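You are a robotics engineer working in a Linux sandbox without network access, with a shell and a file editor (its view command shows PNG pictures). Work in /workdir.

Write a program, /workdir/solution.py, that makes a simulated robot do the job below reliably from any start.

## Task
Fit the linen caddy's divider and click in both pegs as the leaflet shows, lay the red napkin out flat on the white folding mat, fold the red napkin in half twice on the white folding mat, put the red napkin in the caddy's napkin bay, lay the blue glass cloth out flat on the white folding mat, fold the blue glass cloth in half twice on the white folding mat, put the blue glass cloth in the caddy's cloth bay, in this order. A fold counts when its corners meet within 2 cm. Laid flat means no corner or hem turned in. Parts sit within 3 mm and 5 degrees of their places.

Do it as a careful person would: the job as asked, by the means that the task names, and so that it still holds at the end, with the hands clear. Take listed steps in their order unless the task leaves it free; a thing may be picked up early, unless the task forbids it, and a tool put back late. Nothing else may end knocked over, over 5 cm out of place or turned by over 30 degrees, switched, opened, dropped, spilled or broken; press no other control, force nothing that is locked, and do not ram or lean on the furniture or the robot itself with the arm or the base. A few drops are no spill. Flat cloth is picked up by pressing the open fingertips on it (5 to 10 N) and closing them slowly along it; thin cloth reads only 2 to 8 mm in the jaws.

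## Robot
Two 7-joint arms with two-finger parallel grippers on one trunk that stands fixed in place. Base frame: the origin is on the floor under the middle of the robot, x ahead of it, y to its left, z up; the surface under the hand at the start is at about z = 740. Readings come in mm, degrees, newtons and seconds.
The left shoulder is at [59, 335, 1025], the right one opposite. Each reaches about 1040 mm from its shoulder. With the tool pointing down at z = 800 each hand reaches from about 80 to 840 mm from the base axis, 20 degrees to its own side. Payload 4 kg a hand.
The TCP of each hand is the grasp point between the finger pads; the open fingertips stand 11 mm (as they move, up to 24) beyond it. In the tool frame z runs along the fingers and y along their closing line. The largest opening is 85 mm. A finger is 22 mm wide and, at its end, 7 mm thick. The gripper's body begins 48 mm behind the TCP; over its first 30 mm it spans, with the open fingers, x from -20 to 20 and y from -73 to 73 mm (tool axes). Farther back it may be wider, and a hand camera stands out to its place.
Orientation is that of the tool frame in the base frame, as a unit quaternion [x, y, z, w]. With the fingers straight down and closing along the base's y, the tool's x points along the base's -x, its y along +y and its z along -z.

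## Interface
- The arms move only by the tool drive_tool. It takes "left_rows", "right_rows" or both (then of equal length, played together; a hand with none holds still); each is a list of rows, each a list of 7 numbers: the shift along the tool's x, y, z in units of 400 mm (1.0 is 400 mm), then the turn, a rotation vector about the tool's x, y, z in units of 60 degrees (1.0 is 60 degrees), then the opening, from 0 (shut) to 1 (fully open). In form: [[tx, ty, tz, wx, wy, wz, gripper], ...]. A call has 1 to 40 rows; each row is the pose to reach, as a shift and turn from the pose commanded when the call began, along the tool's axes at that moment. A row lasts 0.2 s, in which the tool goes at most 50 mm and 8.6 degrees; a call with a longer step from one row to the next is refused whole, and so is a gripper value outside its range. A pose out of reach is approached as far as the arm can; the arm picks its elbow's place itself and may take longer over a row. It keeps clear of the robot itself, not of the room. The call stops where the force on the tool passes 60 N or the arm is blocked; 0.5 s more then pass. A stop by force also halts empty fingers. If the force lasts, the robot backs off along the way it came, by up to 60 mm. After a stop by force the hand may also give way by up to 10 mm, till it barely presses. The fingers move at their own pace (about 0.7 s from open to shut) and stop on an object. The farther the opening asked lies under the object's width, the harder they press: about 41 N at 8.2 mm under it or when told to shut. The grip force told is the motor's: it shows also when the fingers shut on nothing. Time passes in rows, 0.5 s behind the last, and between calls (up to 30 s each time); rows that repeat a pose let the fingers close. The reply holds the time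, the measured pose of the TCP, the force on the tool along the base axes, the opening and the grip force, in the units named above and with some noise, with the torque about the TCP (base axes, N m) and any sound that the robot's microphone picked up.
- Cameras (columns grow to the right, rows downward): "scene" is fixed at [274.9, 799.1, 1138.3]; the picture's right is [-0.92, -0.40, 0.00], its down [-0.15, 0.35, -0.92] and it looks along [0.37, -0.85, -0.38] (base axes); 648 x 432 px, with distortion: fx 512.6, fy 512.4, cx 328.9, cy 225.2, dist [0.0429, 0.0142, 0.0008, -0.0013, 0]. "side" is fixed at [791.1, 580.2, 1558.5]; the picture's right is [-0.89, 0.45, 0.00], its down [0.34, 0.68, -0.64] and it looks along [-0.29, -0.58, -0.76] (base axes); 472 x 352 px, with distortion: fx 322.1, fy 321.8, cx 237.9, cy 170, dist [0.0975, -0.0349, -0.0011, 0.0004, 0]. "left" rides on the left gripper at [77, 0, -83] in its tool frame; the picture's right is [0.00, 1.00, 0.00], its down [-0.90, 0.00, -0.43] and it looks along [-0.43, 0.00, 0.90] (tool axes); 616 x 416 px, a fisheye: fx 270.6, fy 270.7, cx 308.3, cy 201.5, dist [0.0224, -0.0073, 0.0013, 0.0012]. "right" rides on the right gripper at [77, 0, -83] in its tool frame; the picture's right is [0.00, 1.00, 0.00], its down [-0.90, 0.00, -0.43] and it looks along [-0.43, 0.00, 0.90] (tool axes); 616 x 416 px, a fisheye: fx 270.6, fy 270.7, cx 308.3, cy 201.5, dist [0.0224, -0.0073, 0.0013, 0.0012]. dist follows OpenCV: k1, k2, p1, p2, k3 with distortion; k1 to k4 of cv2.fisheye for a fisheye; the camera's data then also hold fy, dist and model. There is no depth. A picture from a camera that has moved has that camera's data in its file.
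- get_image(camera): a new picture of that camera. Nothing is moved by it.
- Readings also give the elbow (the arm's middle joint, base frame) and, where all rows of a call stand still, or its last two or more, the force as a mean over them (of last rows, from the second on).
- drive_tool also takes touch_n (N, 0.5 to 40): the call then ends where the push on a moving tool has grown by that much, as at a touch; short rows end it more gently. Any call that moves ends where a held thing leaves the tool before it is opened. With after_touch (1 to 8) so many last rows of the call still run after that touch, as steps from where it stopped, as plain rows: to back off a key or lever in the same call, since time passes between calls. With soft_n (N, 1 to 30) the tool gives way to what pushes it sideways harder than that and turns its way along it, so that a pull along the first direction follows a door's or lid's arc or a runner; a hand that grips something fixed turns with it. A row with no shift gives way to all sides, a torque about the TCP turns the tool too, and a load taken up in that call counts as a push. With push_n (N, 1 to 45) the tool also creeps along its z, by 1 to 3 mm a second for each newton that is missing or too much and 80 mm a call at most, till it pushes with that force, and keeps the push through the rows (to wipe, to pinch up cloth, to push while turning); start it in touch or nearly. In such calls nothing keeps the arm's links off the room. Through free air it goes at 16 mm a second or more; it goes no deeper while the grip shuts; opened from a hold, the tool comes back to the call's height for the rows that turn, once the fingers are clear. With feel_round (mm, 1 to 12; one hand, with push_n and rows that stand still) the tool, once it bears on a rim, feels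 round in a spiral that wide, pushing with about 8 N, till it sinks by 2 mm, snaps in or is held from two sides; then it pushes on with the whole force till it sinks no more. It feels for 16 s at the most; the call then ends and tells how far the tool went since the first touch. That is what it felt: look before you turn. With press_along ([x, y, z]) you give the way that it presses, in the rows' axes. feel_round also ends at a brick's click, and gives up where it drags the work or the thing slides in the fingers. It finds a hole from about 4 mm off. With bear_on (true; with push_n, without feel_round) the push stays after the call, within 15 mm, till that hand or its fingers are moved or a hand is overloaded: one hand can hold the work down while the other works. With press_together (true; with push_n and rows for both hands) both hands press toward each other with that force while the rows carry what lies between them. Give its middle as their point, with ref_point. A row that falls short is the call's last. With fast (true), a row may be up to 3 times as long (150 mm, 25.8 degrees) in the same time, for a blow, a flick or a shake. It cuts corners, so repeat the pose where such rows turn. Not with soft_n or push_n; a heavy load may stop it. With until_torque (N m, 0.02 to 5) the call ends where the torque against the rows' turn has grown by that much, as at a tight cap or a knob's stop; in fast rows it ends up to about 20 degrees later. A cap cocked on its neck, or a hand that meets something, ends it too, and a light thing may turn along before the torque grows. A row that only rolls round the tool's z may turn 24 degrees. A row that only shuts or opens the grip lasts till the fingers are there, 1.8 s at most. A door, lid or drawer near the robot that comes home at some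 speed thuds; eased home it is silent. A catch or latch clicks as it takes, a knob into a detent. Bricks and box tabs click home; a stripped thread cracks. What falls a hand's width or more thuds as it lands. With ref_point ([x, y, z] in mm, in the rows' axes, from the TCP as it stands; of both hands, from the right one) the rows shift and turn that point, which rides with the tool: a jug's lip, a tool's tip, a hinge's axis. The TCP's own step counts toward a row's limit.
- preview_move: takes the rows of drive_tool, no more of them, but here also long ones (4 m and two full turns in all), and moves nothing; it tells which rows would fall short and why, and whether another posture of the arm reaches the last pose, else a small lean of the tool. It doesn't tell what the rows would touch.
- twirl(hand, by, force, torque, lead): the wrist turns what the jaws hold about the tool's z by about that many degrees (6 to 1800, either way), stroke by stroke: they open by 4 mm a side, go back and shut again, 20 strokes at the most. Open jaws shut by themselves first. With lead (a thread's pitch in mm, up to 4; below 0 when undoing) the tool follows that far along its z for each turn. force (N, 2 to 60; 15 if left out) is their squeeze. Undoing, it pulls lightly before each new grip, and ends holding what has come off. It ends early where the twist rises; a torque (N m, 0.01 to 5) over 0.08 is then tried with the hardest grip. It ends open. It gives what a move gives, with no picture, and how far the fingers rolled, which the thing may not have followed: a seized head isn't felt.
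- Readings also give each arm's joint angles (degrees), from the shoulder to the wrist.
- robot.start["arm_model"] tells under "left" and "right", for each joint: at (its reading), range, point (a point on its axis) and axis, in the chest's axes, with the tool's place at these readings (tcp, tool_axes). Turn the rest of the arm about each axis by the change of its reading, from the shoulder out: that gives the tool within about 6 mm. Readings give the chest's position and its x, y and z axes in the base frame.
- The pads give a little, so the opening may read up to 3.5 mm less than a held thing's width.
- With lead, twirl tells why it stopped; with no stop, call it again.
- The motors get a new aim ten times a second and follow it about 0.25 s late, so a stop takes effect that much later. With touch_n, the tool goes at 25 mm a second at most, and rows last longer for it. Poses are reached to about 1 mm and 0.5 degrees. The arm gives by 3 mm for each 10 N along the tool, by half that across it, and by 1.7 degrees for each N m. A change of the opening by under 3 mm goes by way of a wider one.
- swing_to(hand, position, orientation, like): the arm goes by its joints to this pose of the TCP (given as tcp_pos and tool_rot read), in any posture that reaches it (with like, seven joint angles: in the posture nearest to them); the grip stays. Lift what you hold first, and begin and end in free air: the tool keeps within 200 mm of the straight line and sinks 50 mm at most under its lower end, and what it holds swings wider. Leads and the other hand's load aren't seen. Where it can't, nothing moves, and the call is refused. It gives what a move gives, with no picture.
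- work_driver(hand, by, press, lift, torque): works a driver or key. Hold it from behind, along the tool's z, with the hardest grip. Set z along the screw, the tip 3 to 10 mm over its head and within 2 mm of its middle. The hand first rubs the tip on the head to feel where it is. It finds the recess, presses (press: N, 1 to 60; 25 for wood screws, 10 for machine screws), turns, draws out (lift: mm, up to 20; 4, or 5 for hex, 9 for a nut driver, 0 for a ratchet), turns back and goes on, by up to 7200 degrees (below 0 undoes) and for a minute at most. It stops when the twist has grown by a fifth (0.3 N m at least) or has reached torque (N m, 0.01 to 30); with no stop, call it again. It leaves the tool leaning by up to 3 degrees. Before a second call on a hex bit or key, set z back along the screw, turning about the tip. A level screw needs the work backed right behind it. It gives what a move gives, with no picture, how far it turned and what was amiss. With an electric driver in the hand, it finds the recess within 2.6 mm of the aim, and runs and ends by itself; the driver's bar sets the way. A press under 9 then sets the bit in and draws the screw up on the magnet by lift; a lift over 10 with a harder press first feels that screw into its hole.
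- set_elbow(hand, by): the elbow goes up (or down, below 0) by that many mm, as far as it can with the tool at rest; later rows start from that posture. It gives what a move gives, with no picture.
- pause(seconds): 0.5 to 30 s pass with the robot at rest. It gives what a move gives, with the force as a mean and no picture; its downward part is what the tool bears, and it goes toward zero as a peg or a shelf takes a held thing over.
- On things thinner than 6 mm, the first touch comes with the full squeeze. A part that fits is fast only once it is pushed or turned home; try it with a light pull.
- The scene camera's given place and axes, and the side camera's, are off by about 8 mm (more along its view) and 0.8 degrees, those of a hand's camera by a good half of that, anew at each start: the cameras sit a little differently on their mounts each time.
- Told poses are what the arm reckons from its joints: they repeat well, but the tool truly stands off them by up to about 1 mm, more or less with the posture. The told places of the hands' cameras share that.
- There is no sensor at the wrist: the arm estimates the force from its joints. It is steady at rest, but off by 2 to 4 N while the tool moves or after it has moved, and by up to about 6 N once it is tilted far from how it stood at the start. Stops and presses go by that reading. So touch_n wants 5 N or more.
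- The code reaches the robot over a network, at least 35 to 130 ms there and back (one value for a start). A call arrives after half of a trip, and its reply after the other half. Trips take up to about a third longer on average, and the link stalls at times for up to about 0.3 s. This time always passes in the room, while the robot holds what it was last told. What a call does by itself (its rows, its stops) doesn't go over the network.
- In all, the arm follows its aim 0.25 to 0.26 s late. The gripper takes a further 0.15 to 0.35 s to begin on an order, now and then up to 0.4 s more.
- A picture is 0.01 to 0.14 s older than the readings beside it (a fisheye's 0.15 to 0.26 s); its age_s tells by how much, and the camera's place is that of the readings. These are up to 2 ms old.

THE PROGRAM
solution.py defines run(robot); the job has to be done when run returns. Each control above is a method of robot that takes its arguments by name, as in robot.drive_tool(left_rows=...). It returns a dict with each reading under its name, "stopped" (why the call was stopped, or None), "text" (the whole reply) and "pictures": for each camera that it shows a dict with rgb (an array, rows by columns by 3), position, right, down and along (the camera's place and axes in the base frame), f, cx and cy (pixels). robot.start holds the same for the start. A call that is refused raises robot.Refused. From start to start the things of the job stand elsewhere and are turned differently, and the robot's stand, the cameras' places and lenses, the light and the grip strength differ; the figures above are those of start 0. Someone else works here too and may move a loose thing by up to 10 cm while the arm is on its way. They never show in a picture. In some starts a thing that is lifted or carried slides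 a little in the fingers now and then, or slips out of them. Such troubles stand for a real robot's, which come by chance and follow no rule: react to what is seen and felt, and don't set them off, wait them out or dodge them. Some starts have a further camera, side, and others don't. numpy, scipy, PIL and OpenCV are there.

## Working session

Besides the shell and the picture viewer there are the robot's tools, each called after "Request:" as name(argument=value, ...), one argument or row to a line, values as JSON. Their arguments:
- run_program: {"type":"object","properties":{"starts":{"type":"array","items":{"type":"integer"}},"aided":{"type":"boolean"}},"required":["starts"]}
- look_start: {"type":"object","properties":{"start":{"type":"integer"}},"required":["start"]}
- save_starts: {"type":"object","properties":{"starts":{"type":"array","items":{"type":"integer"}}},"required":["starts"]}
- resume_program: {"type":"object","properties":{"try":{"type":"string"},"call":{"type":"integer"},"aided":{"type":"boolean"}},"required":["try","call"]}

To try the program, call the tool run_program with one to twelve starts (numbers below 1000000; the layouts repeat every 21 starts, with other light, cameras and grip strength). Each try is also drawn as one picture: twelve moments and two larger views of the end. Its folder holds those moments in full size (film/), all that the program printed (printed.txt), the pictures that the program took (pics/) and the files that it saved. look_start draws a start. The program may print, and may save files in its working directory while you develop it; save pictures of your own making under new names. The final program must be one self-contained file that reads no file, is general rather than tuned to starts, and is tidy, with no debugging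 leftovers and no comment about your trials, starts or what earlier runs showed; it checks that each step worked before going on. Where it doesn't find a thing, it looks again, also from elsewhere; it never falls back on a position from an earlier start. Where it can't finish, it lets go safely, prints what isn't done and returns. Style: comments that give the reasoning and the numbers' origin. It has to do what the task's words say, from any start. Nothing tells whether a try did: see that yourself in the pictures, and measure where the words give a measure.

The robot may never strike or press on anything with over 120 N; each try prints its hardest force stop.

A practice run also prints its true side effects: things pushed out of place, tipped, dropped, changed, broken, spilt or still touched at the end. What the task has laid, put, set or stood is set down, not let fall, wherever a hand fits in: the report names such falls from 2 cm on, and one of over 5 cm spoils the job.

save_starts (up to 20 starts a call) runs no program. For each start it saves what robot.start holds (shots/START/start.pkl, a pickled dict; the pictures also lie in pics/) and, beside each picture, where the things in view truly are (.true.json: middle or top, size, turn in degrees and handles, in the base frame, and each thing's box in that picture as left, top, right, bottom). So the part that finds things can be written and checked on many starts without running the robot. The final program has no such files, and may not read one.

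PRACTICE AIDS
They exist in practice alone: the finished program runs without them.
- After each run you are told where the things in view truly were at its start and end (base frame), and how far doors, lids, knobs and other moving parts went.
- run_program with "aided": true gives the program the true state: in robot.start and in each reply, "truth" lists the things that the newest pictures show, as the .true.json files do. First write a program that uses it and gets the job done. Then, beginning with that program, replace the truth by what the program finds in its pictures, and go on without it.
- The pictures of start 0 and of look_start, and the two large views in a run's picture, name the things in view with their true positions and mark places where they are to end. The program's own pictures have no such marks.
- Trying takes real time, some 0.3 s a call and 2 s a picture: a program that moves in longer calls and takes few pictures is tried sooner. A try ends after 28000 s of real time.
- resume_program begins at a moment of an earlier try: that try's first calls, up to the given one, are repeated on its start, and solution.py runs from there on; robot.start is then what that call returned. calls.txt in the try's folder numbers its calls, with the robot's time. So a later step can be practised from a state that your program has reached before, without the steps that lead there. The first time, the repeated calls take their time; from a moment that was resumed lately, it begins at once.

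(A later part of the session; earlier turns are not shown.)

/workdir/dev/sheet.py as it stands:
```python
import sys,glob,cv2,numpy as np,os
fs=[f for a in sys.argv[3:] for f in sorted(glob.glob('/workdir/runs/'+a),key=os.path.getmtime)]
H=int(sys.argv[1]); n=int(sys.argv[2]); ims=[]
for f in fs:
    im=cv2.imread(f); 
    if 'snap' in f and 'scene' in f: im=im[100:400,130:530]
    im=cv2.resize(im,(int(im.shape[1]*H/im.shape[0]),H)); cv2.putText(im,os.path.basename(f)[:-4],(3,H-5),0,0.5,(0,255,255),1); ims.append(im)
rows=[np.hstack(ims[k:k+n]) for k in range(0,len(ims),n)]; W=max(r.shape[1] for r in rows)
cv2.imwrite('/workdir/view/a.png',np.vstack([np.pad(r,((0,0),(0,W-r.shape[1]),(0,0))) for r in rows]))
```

View /workdir/view/a.png

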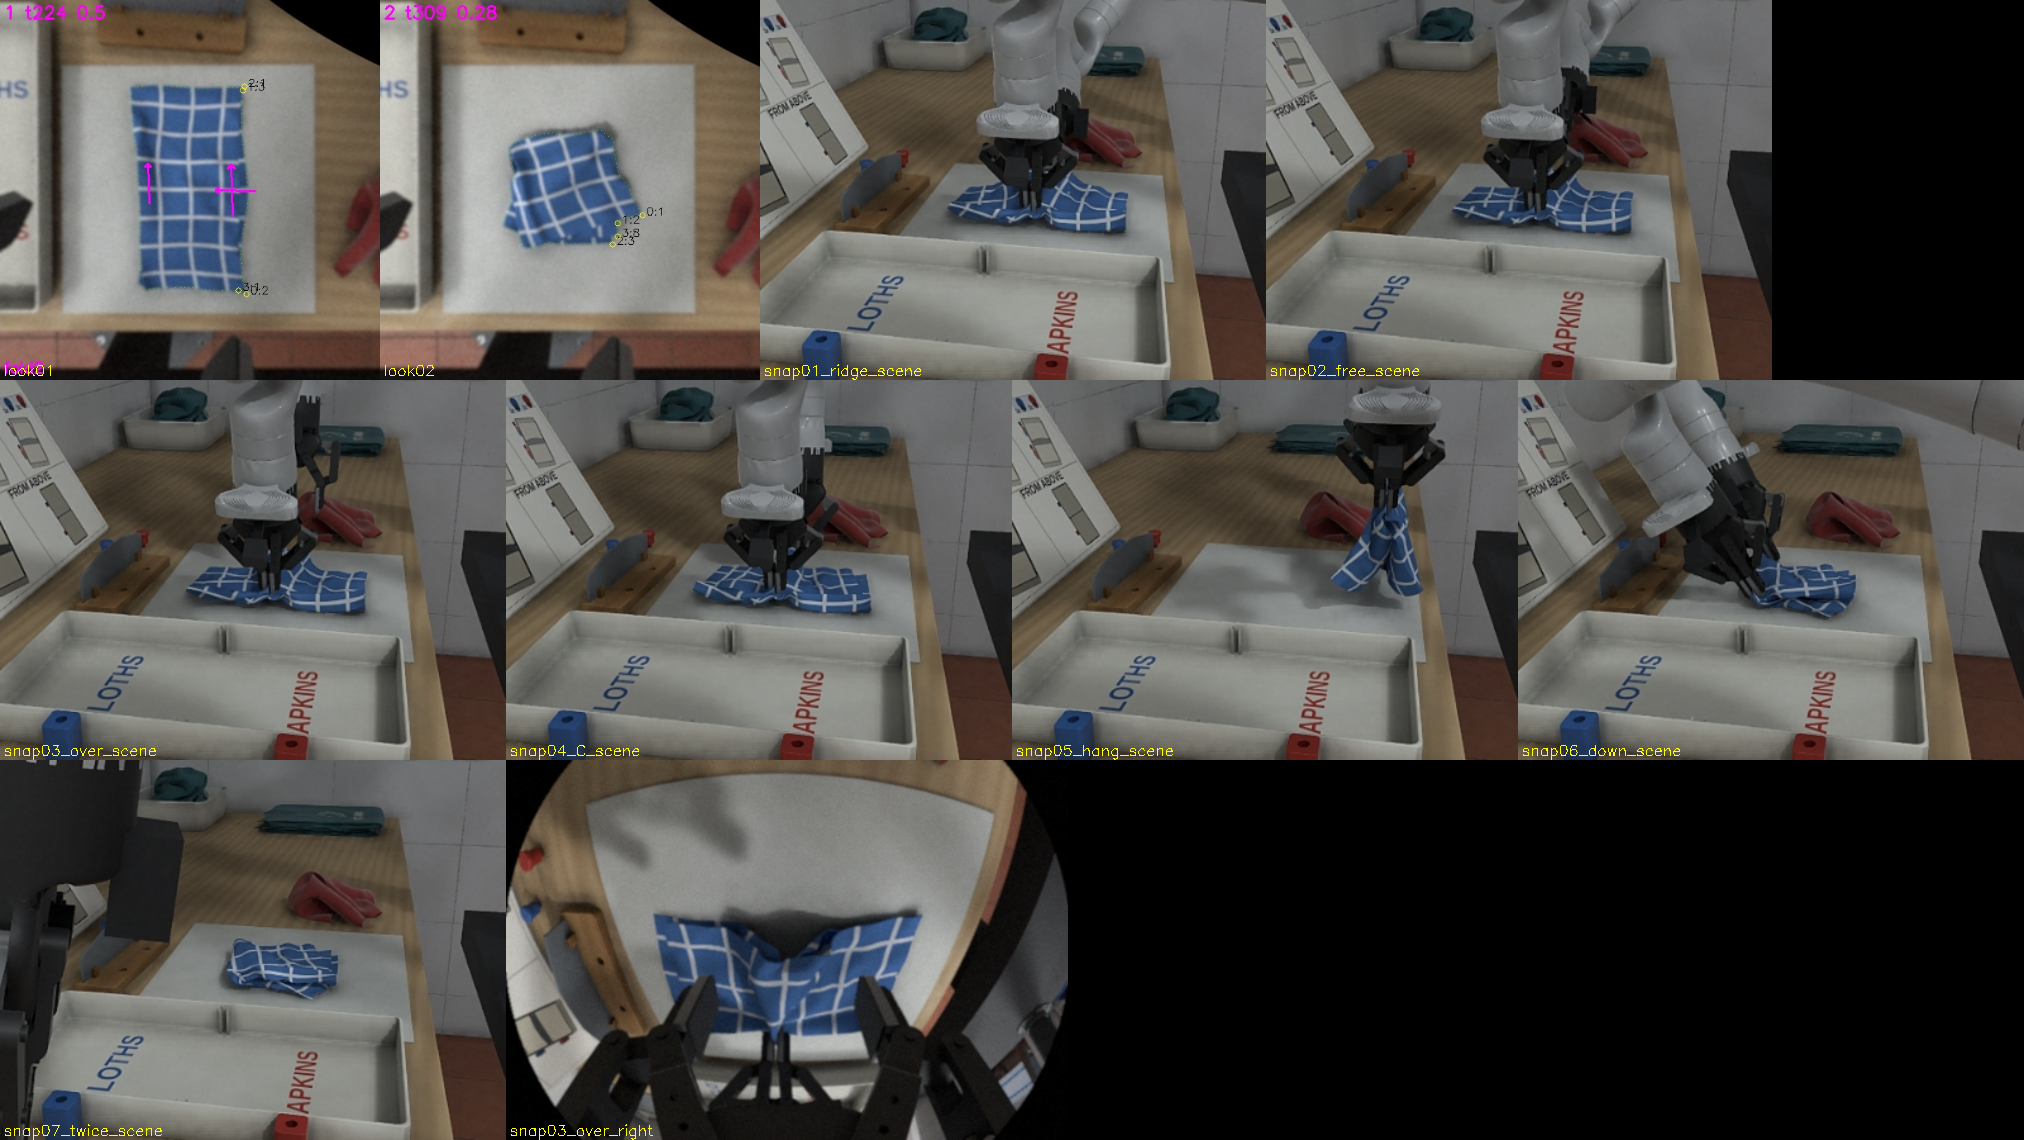

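```bash
cd /workdir; for d in runs/049_*; do echo $d; grep -E "^(ONCE|TWICE|STOWED)|pinched|over pitch" $d/log.txt | awk '/^ONCE/{f=1} f' | cut -c1-190; done 2>/dev/null | head -90
```

```text
runs/049_start1010
ONCE t=307 sides [133, 290, 137, 296] ERR [((0, 3), [13, 15, 8]), ((1, 2), [-11, -20, 9])] z [2, 1, 10, 10] top 18
ONCE t=327 sides [145, 318, 138, 281] ERR [((0, 3), [24, -13, 5]), ((1, 2), [-27, -37, 0])] z [1, 1, 1, 6] top 25
  pinched [('r', 'W40', 'lean0', 2.0)]  r:c1[-7, 0, -1] r:c2[-39, 3, -14]
  TRUTH pinched t=339 [[-141, -179, 1], [-144, 80, 14], [-175, 74, 1], [-117, -192, 6]] open 0.48 top 28 d [260, 34, 273, 27, 256, 274]
  TRUTH over pitch [15] lean [-3] t=343 [[-141, -179, 1], [-101, -158, 16], [-118, -138, 12], [-117, -192, 7]] open 0.27 top 41 d [47, 26, 54, 27, 48, 38]
TWICE t=350 sides [168, 166, 139, 136] SPREAD xy 54 3d 54 [[-20, -14], [14, 15], [2, 27], [4, -27]] z [1, 10, 11, 7] top 40
TWICE t=368 sides [168, 168, 145, 140] SPREAD xy 60 3d 60 [[-19, -12], [16, 16], [3, 28], [1, -32]] z [1, 10, 8, 7] top 39
  pinched [('l', 'W46', 'lean0', 7.9)]  l:c2[-50, 66, -18]
  TRUTH pinched t=384 [[-141, -184, 0], [-114, -153, 11], [-121, -144, 5], [-117, -206, 7]] open 0.24 top 41 d [42, 12, 62, 33, 45, 53]
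STOWED t=402 sides [152, 137, 140, 176] SPREAD xy 66 3d 67 [[-31, -22], [8, 25], [1, 29], [23, -33]] z [4, 14, 6, 21] top 39 in bay [-92. -80.] [73. 86.]
runs/049_start1032
ONCE t=223 sides [138, 312, 138, 308] ERR [((0, 1), [43, 15, 15]), ((3, 2), [-4, -9, -5])] z [1, 16, 4, 9] top 21
ONCE t=242 sides [138, 311, 137, 308] ERR [((0, 1), [22, 1, 18]), ((3, 2), [-5, -7, -4])] z [1, 19, 4, 8] top 20
  pinched [('r', 'W40', 'lean0', 2.1)]  r:c3[-16, -12, 17] r:c2[-27, -13, 28]
  TRUTH pinched t=254 [[-112, -175, 1], [-93, -168, 19], [-92, 112, 39], [-80, 111, 28]] open 0.48 top 39 d [27, 281, 16, 290, 291, 280]
  TRUTH over pitch [15] lean [-4] t=258 [[-112, -175, 1], [-94, -168, 19], [-94, -131, 46], [-87, -132, 37]] open 0.27 top 46 d [26, 45, 11, 61, 65, 40]
TWICE t=265 sides [142, 165, 143, 136] SPREAD xy 29 3d 36 [[-9, -8], [3, -6], [-4, -2], [9, 16]] z [1, 9, 22, 22] top 33
TWICE t=283 sides [142, 167, 144, 140] SPREAD xy 17 3d 18 [[-6, -4], [5, -2], [-5, -1], [6, 8]] z [1, 6, 13, 8] top 34
  pinched [('l', 'W46', 'lean0', 3.5)]  l:c3[-60, 104, -19]
  TRUTH pinched t=300 [[-113, -174, 1], [-102, -176, 5], [-114, -175, 13], [-103, -164, 8]] open 0.22 top 40 d [11, 14, 16, 15, 12, 12]
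STOWED t=317 sides [173, 145, 159, 133] SPREAD xy 36 3d 39 [[-7, 8], [20, -12], [-7, -8], [-6, 12]] z [3, 22, 18, 14] top 44 in bay [-74. -97.] [71. 74.]
runs/049_start1058
runs/049_start1084
ONCE t=218 sides [137, 303, 142, 310] ERR [((0, 1), [12, -11, 4]), ((3, 2), [-7, 10, -2])] z [1, 5, 1, 3] top 15
ONCE t=236 sides [135, 304, 138, 311] ERR [((0, 1), [9, -12, 3]), ((3, 2), [-4, 1, -2])] z [1, 4, 1, 3] top 16
  pinched [('l', 'W42', 'lean0', 2.7)]  l:c1[-31, 35, 5]
  TRUTH pinched t=254 [[-135, -128, 1], [-107, -150, 15], [-136, 147, 1], [-134, 142, 3]] open 0.48 top 43 d [38, 299, 5, 271, 276, 294]
  TRUTH over pitch [15] lean [-4] t=258 [[-130, 127, 19], [-82, 79, 30], [-136, 147, 1], [-134, 142, 3]] open 0.26 top 58 d [68, 91, 5, 22, 27, 86]
TWICE t=266 sides [143, 143, 163, 150] SPREAD xy 24 3d 31 [[3, 2], [14, 5], [-9, -1], [-8, -5]] z [15, 21, 1, 3] top 37
TWICE t=285 sides [160, 152, 150, 127] SPREAD xy 53 3d 54 [[16, 15], [-32, -7], [7, -2], [8, -6]] z [9, 0, 1, 3] top 46
  pinched [('l', 'W46', 'lean0', 4.1)]  l:c2[-46, -90, -25]
  TRUTH pinched t=302 [[-128, 174, 6], [-175, 141, 1], [-136, 147, 1], [-135, 149, 1]] open 0.24 top 42 d [57, 39, 2, 26, 28, 40]
STOWED t=319 sides [147, 153, 161, 167] SPREAD xy 27 3d 31 [[14, 2], [-2, 15], [-11, -9], [-1, -9]] z [18, 15, 3, 12] top 30 in bay [-71. -79.] [93. 80.]
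runs/049_start1112
ONCE t=205 sides [138, 292, 143, 291] ERR [((0, 1), [5, 12, 1]), ((3, 2), [3, -6, 13])] z [1, 2, 14, 1] top 20
ONCE t=224 sides [144, 291, 139, 292] ERR [((0, 1), [-3, 7, 0]), ((3, 2), [-4, 1, 4])] z [1, 1, 5, 1] top 21
  pinched [('r', 'W42', 'lean0', 1.9)]  r:c1[-46, 31, -12]
  TRUTH pinched t=236 [[-140, -147, 1], [-128, -143, 2], [-148, 133, 5], [-144, 132, 1]] open 0.46 top 24 d [12, 277, 5, 280, 281, 276]
  TRUTH over pitch [15] lean [0] t=240 [[-185, -57, 1], [-111, 53, 8], [-148, 135, 5], [-144, 132, 1]] open 0.34 top 30 d [133, 90, 6, 194, 196, 85]
TWICE t=247 sides [222, 179, 239, 144] SPREAD xy 197 3d 197 [[-40, -125], [38, -9], [-2, 68], [2, 65]] z [0, 23, 5, 1] top 28
TWICE t=267 sides [226, 180, 242, 144] SPREAD xy 197 3d 197 [[-40, -123], [39, -12], [-1, 70], [2, 66]] z [0, 9, 3, 1] top 28
  pinched [('l', 'W46', 'lean0', 1.9)]  l:c1[20, 78, -13]
  TRUTH pinched t=290 [[-173, -68, 1], [-107, 53, 7], [-147, 136, 4], [-144, 132, 1]] open 0.31 top 39 d [138, 92, 5, 203, 206, 87]
STOWED t=307 sides [216, 137, 220, 128] SPREAD xy 191 3d 192 [[113, -28], [-56, 61], [-31, -30], [-26, -2]] z [7, 27, -1, 49] top 60 in bay [-135.  -67.] [81. 94.]
runs/049_start1131
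ONCE t=219 sides [277, 150, 279, 153] ERR [((0, 3), [10, -19, 0]), ((1, 2), [-19, 4, -10])] z [1, 13, 3, 1] top 16
ONCE t=236 sides [279, 144, 282, 154] ERR [((0, 3), [13, -8, 0]), ((1, 2), [-11, -5, -10])] z [1, 13, 3, 1] top 16
  pinched [('l', 'W42', 'lean0', 7.7)]  l:c3[-40, 43, -6]
  TRUTH pinched t=254 [[-158, -121, 39], [-156, 134, 13], [-167, 129, 3], [-135, -139, 1]] open 0.48 top 39 d [257, 15, 270, 47, 253, 275]
  TRUTH over pitch [15] lean [-4] t=258 [[-153, 122, 9], [-157, 134, 11], [-167, 129, 3], [-142, 57, 41]] open 0.27 top 43 d [12, 13, 85, 73, 16, 83]
TWICE t=266 sides [157, 145, 160, 149] SPREAD xy 25 3d 26 [[-7, -3], [7, 11], [-3, 6], [2, -14]] z [9, 11, 3, 15] top 23
TWICE t=279 sides [158, 147, 161, 149] SPREAD xy 24 3d 24 [[-8, -4], [8, 11], [-2, 5], [2, -12]] z [8, 11, 3, 10] top 23
  pinched [('l', 'W46', 'lean0', 8.4)]  l:c3[-66, -82, -14]
  TRUTH pinched t=297 [[-168, 125, 8], [-154, 143, 10], [-167, 129, 3], [-159, 117, 10]] open 0.23 top 43 d [22, 20, 16, 12, 6, 26]
STOWED t=320 sides [152, 162, 157, 129] SPREAD xy 28 3d 32 [[-4, 8], [18, -1], [-4, 1], [-10, -8]] z [14, 10, 4, 25] top 37 in bay [-76. -79.] [83. 87.]
runs/049_start1137
ONCE t=240 sides [142, 287, 146, 295] ERR [((0, 3), [-11, -11, -14]), ((1, 2), [-33, 12, 0])] z [19, 5, 5, 5] top 23
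ONCE t=261 sides [142, 288, 142, 299] ERR [((0, 3), [0, 1, -1]), ((1, 2), [-8, 3, 3])] z [5, 3, 6, 4] top 16
  pinched [('l', 'W40', 'lean0', 2.3)]  l:c3[-31, 15, 13]
  TRUTH pinched t=280 [[-135, -110, 32], [-132, 152, 3], [-140, 155, 6], [-125, -114, 24]] open 0.47 top 34 d [264, 9, 271, 13, 267, 267]
  TRUTH over pitch [15] lean [-4] t=284 [[-132, 122, 36], [-132, 152, 3], [-140, 155, 6], [-120, 103, 32]] open 0.27 top 37 d [44, 9, 61, 22, 45, 58]
TWICE t=293 sides [148, 142, 157, 150] SPREAD xy 23 3d 29 [[4, 7], [3, 4], [-6, 5], [0, -16]] z [11, 2, 4, 23] top 37
TWICE t=306 sides [150, 142, 160, 152] SPREAD xy 19 3d 20 [[5, 6], [5, 1], [-3, 2], [-6, -10]] z [8, 2, 2, 4] top 38
  pinched [('l', 'W46', 'lean-3', 2.3)]  l:c1[-30, -25, 5]
  TRUTH pinched t=322 [[-125, 123, 50], [-114, 132, 23], [-132, 154, 12], [-139, 112, 43]] open 0.25 top 50 d [30, 30, 52, 19, 49, 37]
STOWED t=339 sides [167, 196, 180, 180] SPREAD xy 164 3d 165 [[1, 50], [8, 39], [10, -114], [-18, 26]] z [14, 2, 0, 6] top 61 in bay [ -85. -161.] [78. 65.]
runs/049_start1163
ONCE t=348 sides [139, 304, 137, 310] ERR [((0, 1), [14, 14, -8]), ((3, 2), [-11, -3, 1])] z [10, 2, 10, 9] top 20
ONCE t=380 sides [139, 307, 137, 310] ERR [((0, 1), [-1, 14, -4]), ((3, 2), [-8, -4, 3])] z [8, 4, 10, 7] top 18
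  pinched [('r', 'W40', 'lean-8', 7.7)]  r:c1[-30, -6, 0]
  TRUTH pinched t=394 [[-139, -140, 14], [-115, -133, 22], [151, -147, 10], [159, -143, 7]] open 0.48 top 34 d [26, 267, 9, 299, 291, 275]
  TRUTH over pitch [14] lean [19] t=398 [[-63, -195, -1], [117, -126, 8], [152, -147, 10], [160, -143, 7]] open 0.37 top 36 d [193, 40, 9, 230, 221, 46]
TWICE t=408 sides [284, 168, 235, 139] SPREAD xy 230 3d 230 [[-162, -43], [46, 26], [54, 6], [62, 10]] z [-1, 18, 10, 7] top 29
TWICE t=425 sides [272, 178, 308, 134] SPREAD xy 228 3d 228 [[-158, -41], [64, 15], [46, 10], [48, 16]] z [-1, 13, 7, 1] top 34
  pinched [('l', 'W46', 'lean19', 2.9)]  l:c1[40, -25, -7]
  TRUTH pinched t=443 [[-47, -204, -1], [153, -141, 19], [153, -142, 10], [159, -142, 9]] open 0.36 top 30 d [211, 9, 6, 216, 210, 11]
STOWED t=460 sides [361, 150, 348, 158] SPREAD xy 331 3d 331 [[91, 51], [21, 161], [-19, -61], [-92, -150]] z [-1, 13, 11, 10] top 52 in bay [ -60. -260.] [140.  79.]
runs/049_start1189
ONCE t=215 sides [140, 290, 133, 289] ERR [((0, 1), [-2, 15, 2]), ((3, 2), [5, 1, 1])] z [1, 3, 2, 1] top 19
ONCE t=231 sides [290, 134, 291, 146] ERR [((0, 1), [-1, 10, 1]), ((3, 2), [-2, -1, 0])] z [1, 2, 1, 1] top 17
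  pinched [('l', 'W40', 'lean0', 2.4)]  l:c1[-35, 18, -3]
  TRUTH pinched t=248 [[-148, -124, 6], [-131, -146, 4], [-149, 120, 1], [-145, 121, 1]] open 0.46 top 29 d [27, 267, 4, 246, 245, 268]
  TRUTH over pitch [15] lean [-4] t=252 [[-150, 71, 15], [-128, 60, 13], [-149, 120, 1], [-145, 121, 1]] open 0.27 top 36 d [24, 64, 4, 52, 50, 64]
TWICE t=261 sides [147, 151, 148, 153] SPREAD xy 33 3d 37 [[-4, -19], [6, -9], [-3, 13], [1, 14]] z [17, 26, 1, 1] top 35
TWICE t=276 sides [176, 220, 151, 189] SPREAD xy 59 3d 62 [[-19, -1], [-14, 32], [13, -15], [19, -17]] z [12, 20, 1, 0] top 35
  pinched [('l', 'W46', 'lean-4', 4.9)]  l:c1[-53, 13, 7]
  TRUTH pinched t=296 [[-187, 136, 15], [-178, 165, 23], [-152, 123, 1], [-145, 121, 0]] open 0.29 top 37 d [31, 54, 7, 47, 39, 59]
STOWED t=313 sides [151, 266, 142, 268] SPREAD xy 237 3d 238 [[-30, 3], [16, 155], [8, -76], [6, -82]] z [4, 21, 1, 4] top 45 in bay [-121. -197.] [60. 74.]
runs/049_start1217
```

```bash
cd /workdir; for r in 051 052 053 054; do echo == $r; ls runs/${r}_*/ | tr '\n' ' '; echo; done; cat runs/053*/log.txt | cut -c1-170; python3 dev/sheet.py 380 5 '053*/look*.jpg' '053*/snap*scene.png' '052*/look*.jpg'
```

```text
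== 051
bench.pkl calls.txt film film.png log.txt look01.jpg look01.pkl look02.jpg look02.pkl look03.jpg look03.pkl look04.jpg look04.pkl pics printed.txt snap_down_scene.png snap_down_side.png snap_hang2_scene.png snap_hang2_side.png snap_hang_scene.png snap_hang_side.png snap_raised_scene.png snap_raised_side.png snap_ridge_scene.png snap_ridge_side.png solution.py 
== 052
calls.txt film film.png log.txt look01.jpg look01.pkl pics printed.txt snap_U_left.png snap_U_right.png snap_U_scene.png snap_U_side.png snap_down2_scene.png snap_down2_side.png snap_down_scene.png snap_down_side.png snap_halfU_scene.png snap_halfU_side.png snap_hang_scene.png snap_hang_side.png solution.py 
== 053
calls.txt film film.png log.txt look01.jpg look01.pkl pics printed.txt snap_U_left.png snap_U_right.png snap_U_scene.png snap_U_side.png snap_down2_scene.png snap_down2_side.png snap_halfU_scene.png snap_halfU_side.png snap_hang_scene.png snap_hang_side.png snap_onefree_scene.png snap_onefree_side.png solution.py 
== 054
bench.pkl calls.txt film film.png log.txt look01.jpg look01.pkl look02.jpg look02.pkl look03.jpg look03.pkl pics printed.txt solution.py 
LOOK 1 blue area 1.02 box [280.1 318.5] whole True
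  TRUTH  t=179 [[-128, -165, 2], [147, -152, 1], [145, 159, 2], [-132, 145, 1]] open 0.99 top 7 d [276, 312, 278, 311, 425, 408]
  flat t179 [[-128, -166, 2], [148, -153, 1], [146, 159, 2], [-132, 145, 1]] top 7 d [276, 312, 278, 311, 425, 408]
cost 9.511482320159068
   q hover {'l': [43, 42, 10, 95, -20, 40, -111], 'r': [29, 36, 28, 114, -28, 37, -72]}
 MOVE fold [0] [('c3', -114, 22, 'z1'), ('c0', -112, -36, 'z2')]
  pinched [('l', 'W54', 'lean-8', 2.5), ('r', 'W54', 'lean0', 3.7)]  l:c3[27, -114, -10] r:c1[28, -113, -15]
  pinched t200 [[-105, -165, 1], [125, -155, 1], [124, 157, 3], [-105, 147, 1]] top 37 d [230, 312, 229, 312, 395, 379]
  hanging t203 [[-107, -160, 14], [-105, -150, 14], [-92, 155, 18], [-129, 148, 21]] top 154 d [10, 305, 37, 308, 315, 299]
  down t206 [[-64, -162, 3], [-62, -151, 2], [-59, 159, 1], [-63, 150, 1]] top 32 d [11, 310, 9, 312, 321, 301]
  hanging t209 [[30, -199, 25], [36, -190, 27], [48, 120, 31], [28, 110, 30]] top 167 d [11, 310, 22, 309, 319, 300]
True
  half U t212 [[89, -201, 30], [79, -196, 31], [100, -7, 39], [79, 25, 34]] top 168 d [11, 190, 38, 226, 194, 221]
  U t215 [[96, -144, 30], [76, -152, 30], [98, -146, 36], [94, -123, 31]] top 164 d [21, 23, 23, 21, 6, 34]
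   q  {'l': [36, 52, -20, 64, -8, 45, -41], 'r': [-14, 31, 3, 101, -35, 62, 38]}
  down t219 [[103, -59, 5], [80, -56, 5], [101, -46, 2], [90, -53, 1]] top 49 d [23, 23, 13, 14, 13, 11]
  one free t224 [[103, -58, 4], [80, -55, 5], [101, -46, 2], [90, -52, 1]] top 49 d [23, 23, 12, 14, 12, 11]
SHORT [('right hand out of reach, approached as far as the arm can', 'row 7 (row 7: the arm would meet the other arm; short by 2.0 mm and 3.0 degrees)')] {'r': [59, 55, 3
   elbow right 31 dt 1.7 [48, 51, 17, 84, -1, 56, -35]
SHORT [('right hand out of reach, approached as far as the arm can', 'row 1 (row 1: the arm would meet the other arm; short by 3.0 mm and 5.0 degrees)')] {'r': [48, 51, 1
```

View /workdir/view/a.png

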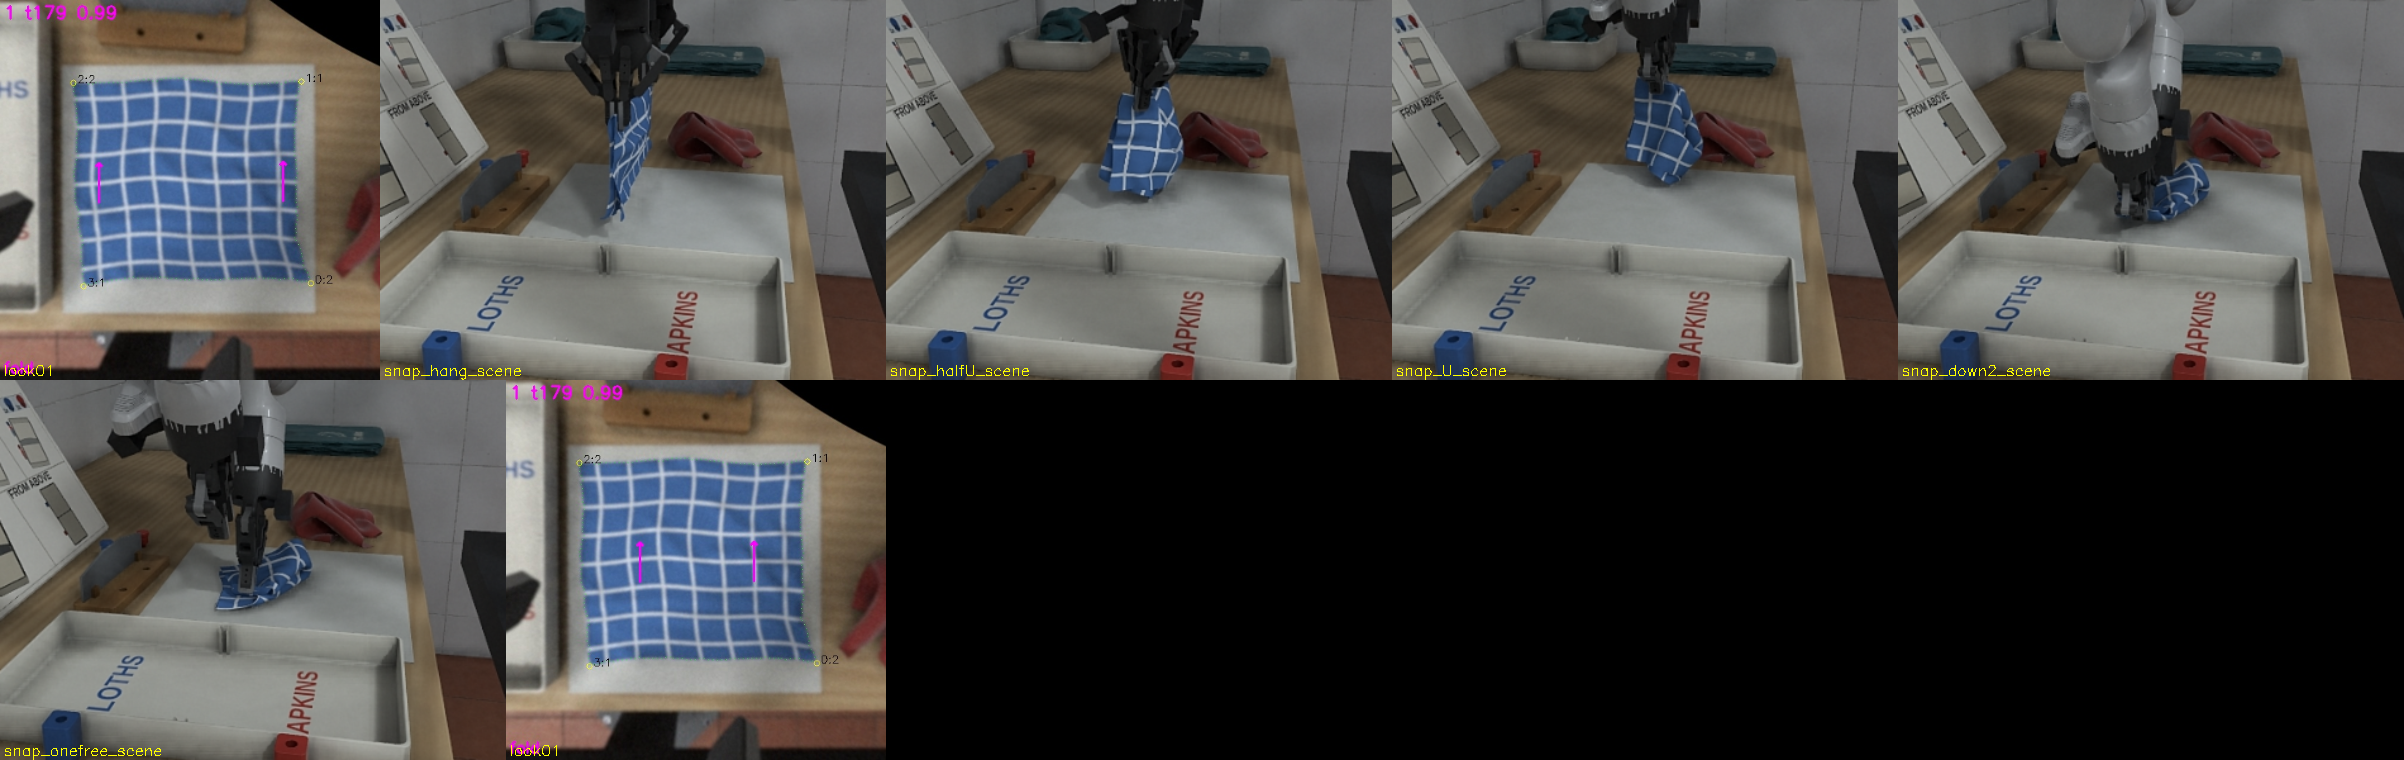

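```bash
cd /workdir; ls; ls dev src; wc -l src/*.py; cat dev/mk.sh
```

```text
__pycache__
dev
log.txt
pics
runs
shots
solution.py
src
src_v1
src_v2
src_v3
src_v4
src_v5
src_v6
src_v7
start0
view
dev:
__pycache__
base.py
cal.py
col.py
crop.py
crops.py
cu.py
cv.py
devhead.py
e1.py
e10.py
e11.py
e12.py
e13.py
e14.py
e15.py
e16.py
e17.py
e18.py
e19.py
e2.py
e20.py
e21.py
e22.py
e23.py
e24.py
e25.py
e26.py
e27.py
e28.py
e29.py
e3.py
e30.py
e31.py
e32.py
e33.py
e34.py
e35.py
e36.py
e37.py
e38.py
e39.py
e4.py
e40.py
e41.py
e42.py
e43.py
e44.py
e45.py
e46.py
e47.py
e48.py
e5.py
e6.py
e7.py
e8.py
e9.py
err024.pkl
f1.py
fake.py
fing.py
folds.py
k0.py
last.sh
lib.py
looks.py
looks.sh
mk.sh
mont.py
ov.py
prim.py
prim2.py
prim3.py
rows.py
rows2.py
shear.py
sheet.py
t1.py
t10.py
t11.py
t2.py
t3.py
t4.py
t5.py
t6.py
t7.py
t8.py
t9.py
tf.py
tf2.py
truths.py
x.sh

src:
10_geometry.py
20_motion.py
30_eyes.py
40_find.py
50_bench.py
60_parts.py
70_outline.py
75_hands.py
80_cloth.py
85_fold.py
   118 src/10_geometry.py
   366 src/20_motion.py
   168 src/30_eyes.py
   183 src/40_find.py
    84 src/50_bench.py
   193 src/60_parts.py
   104 src/70_outline.py
   265 src/75_hands.py
   250 src/80_cloth.py
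   170 src/85_fold.py
  1901 total
#!/bin/bash
# mk.sh experiment.py -> solution.py (library + dev helpers + experiment); also dev/lib.py
cd /workdir
cat src/[1-8]*.py dev/devhead.py > dev/lib.py
[ -n "$1" ] && cat dev/lib.py "$1" > solution.py && python3 -m py_compile solution.py
exit 0
```

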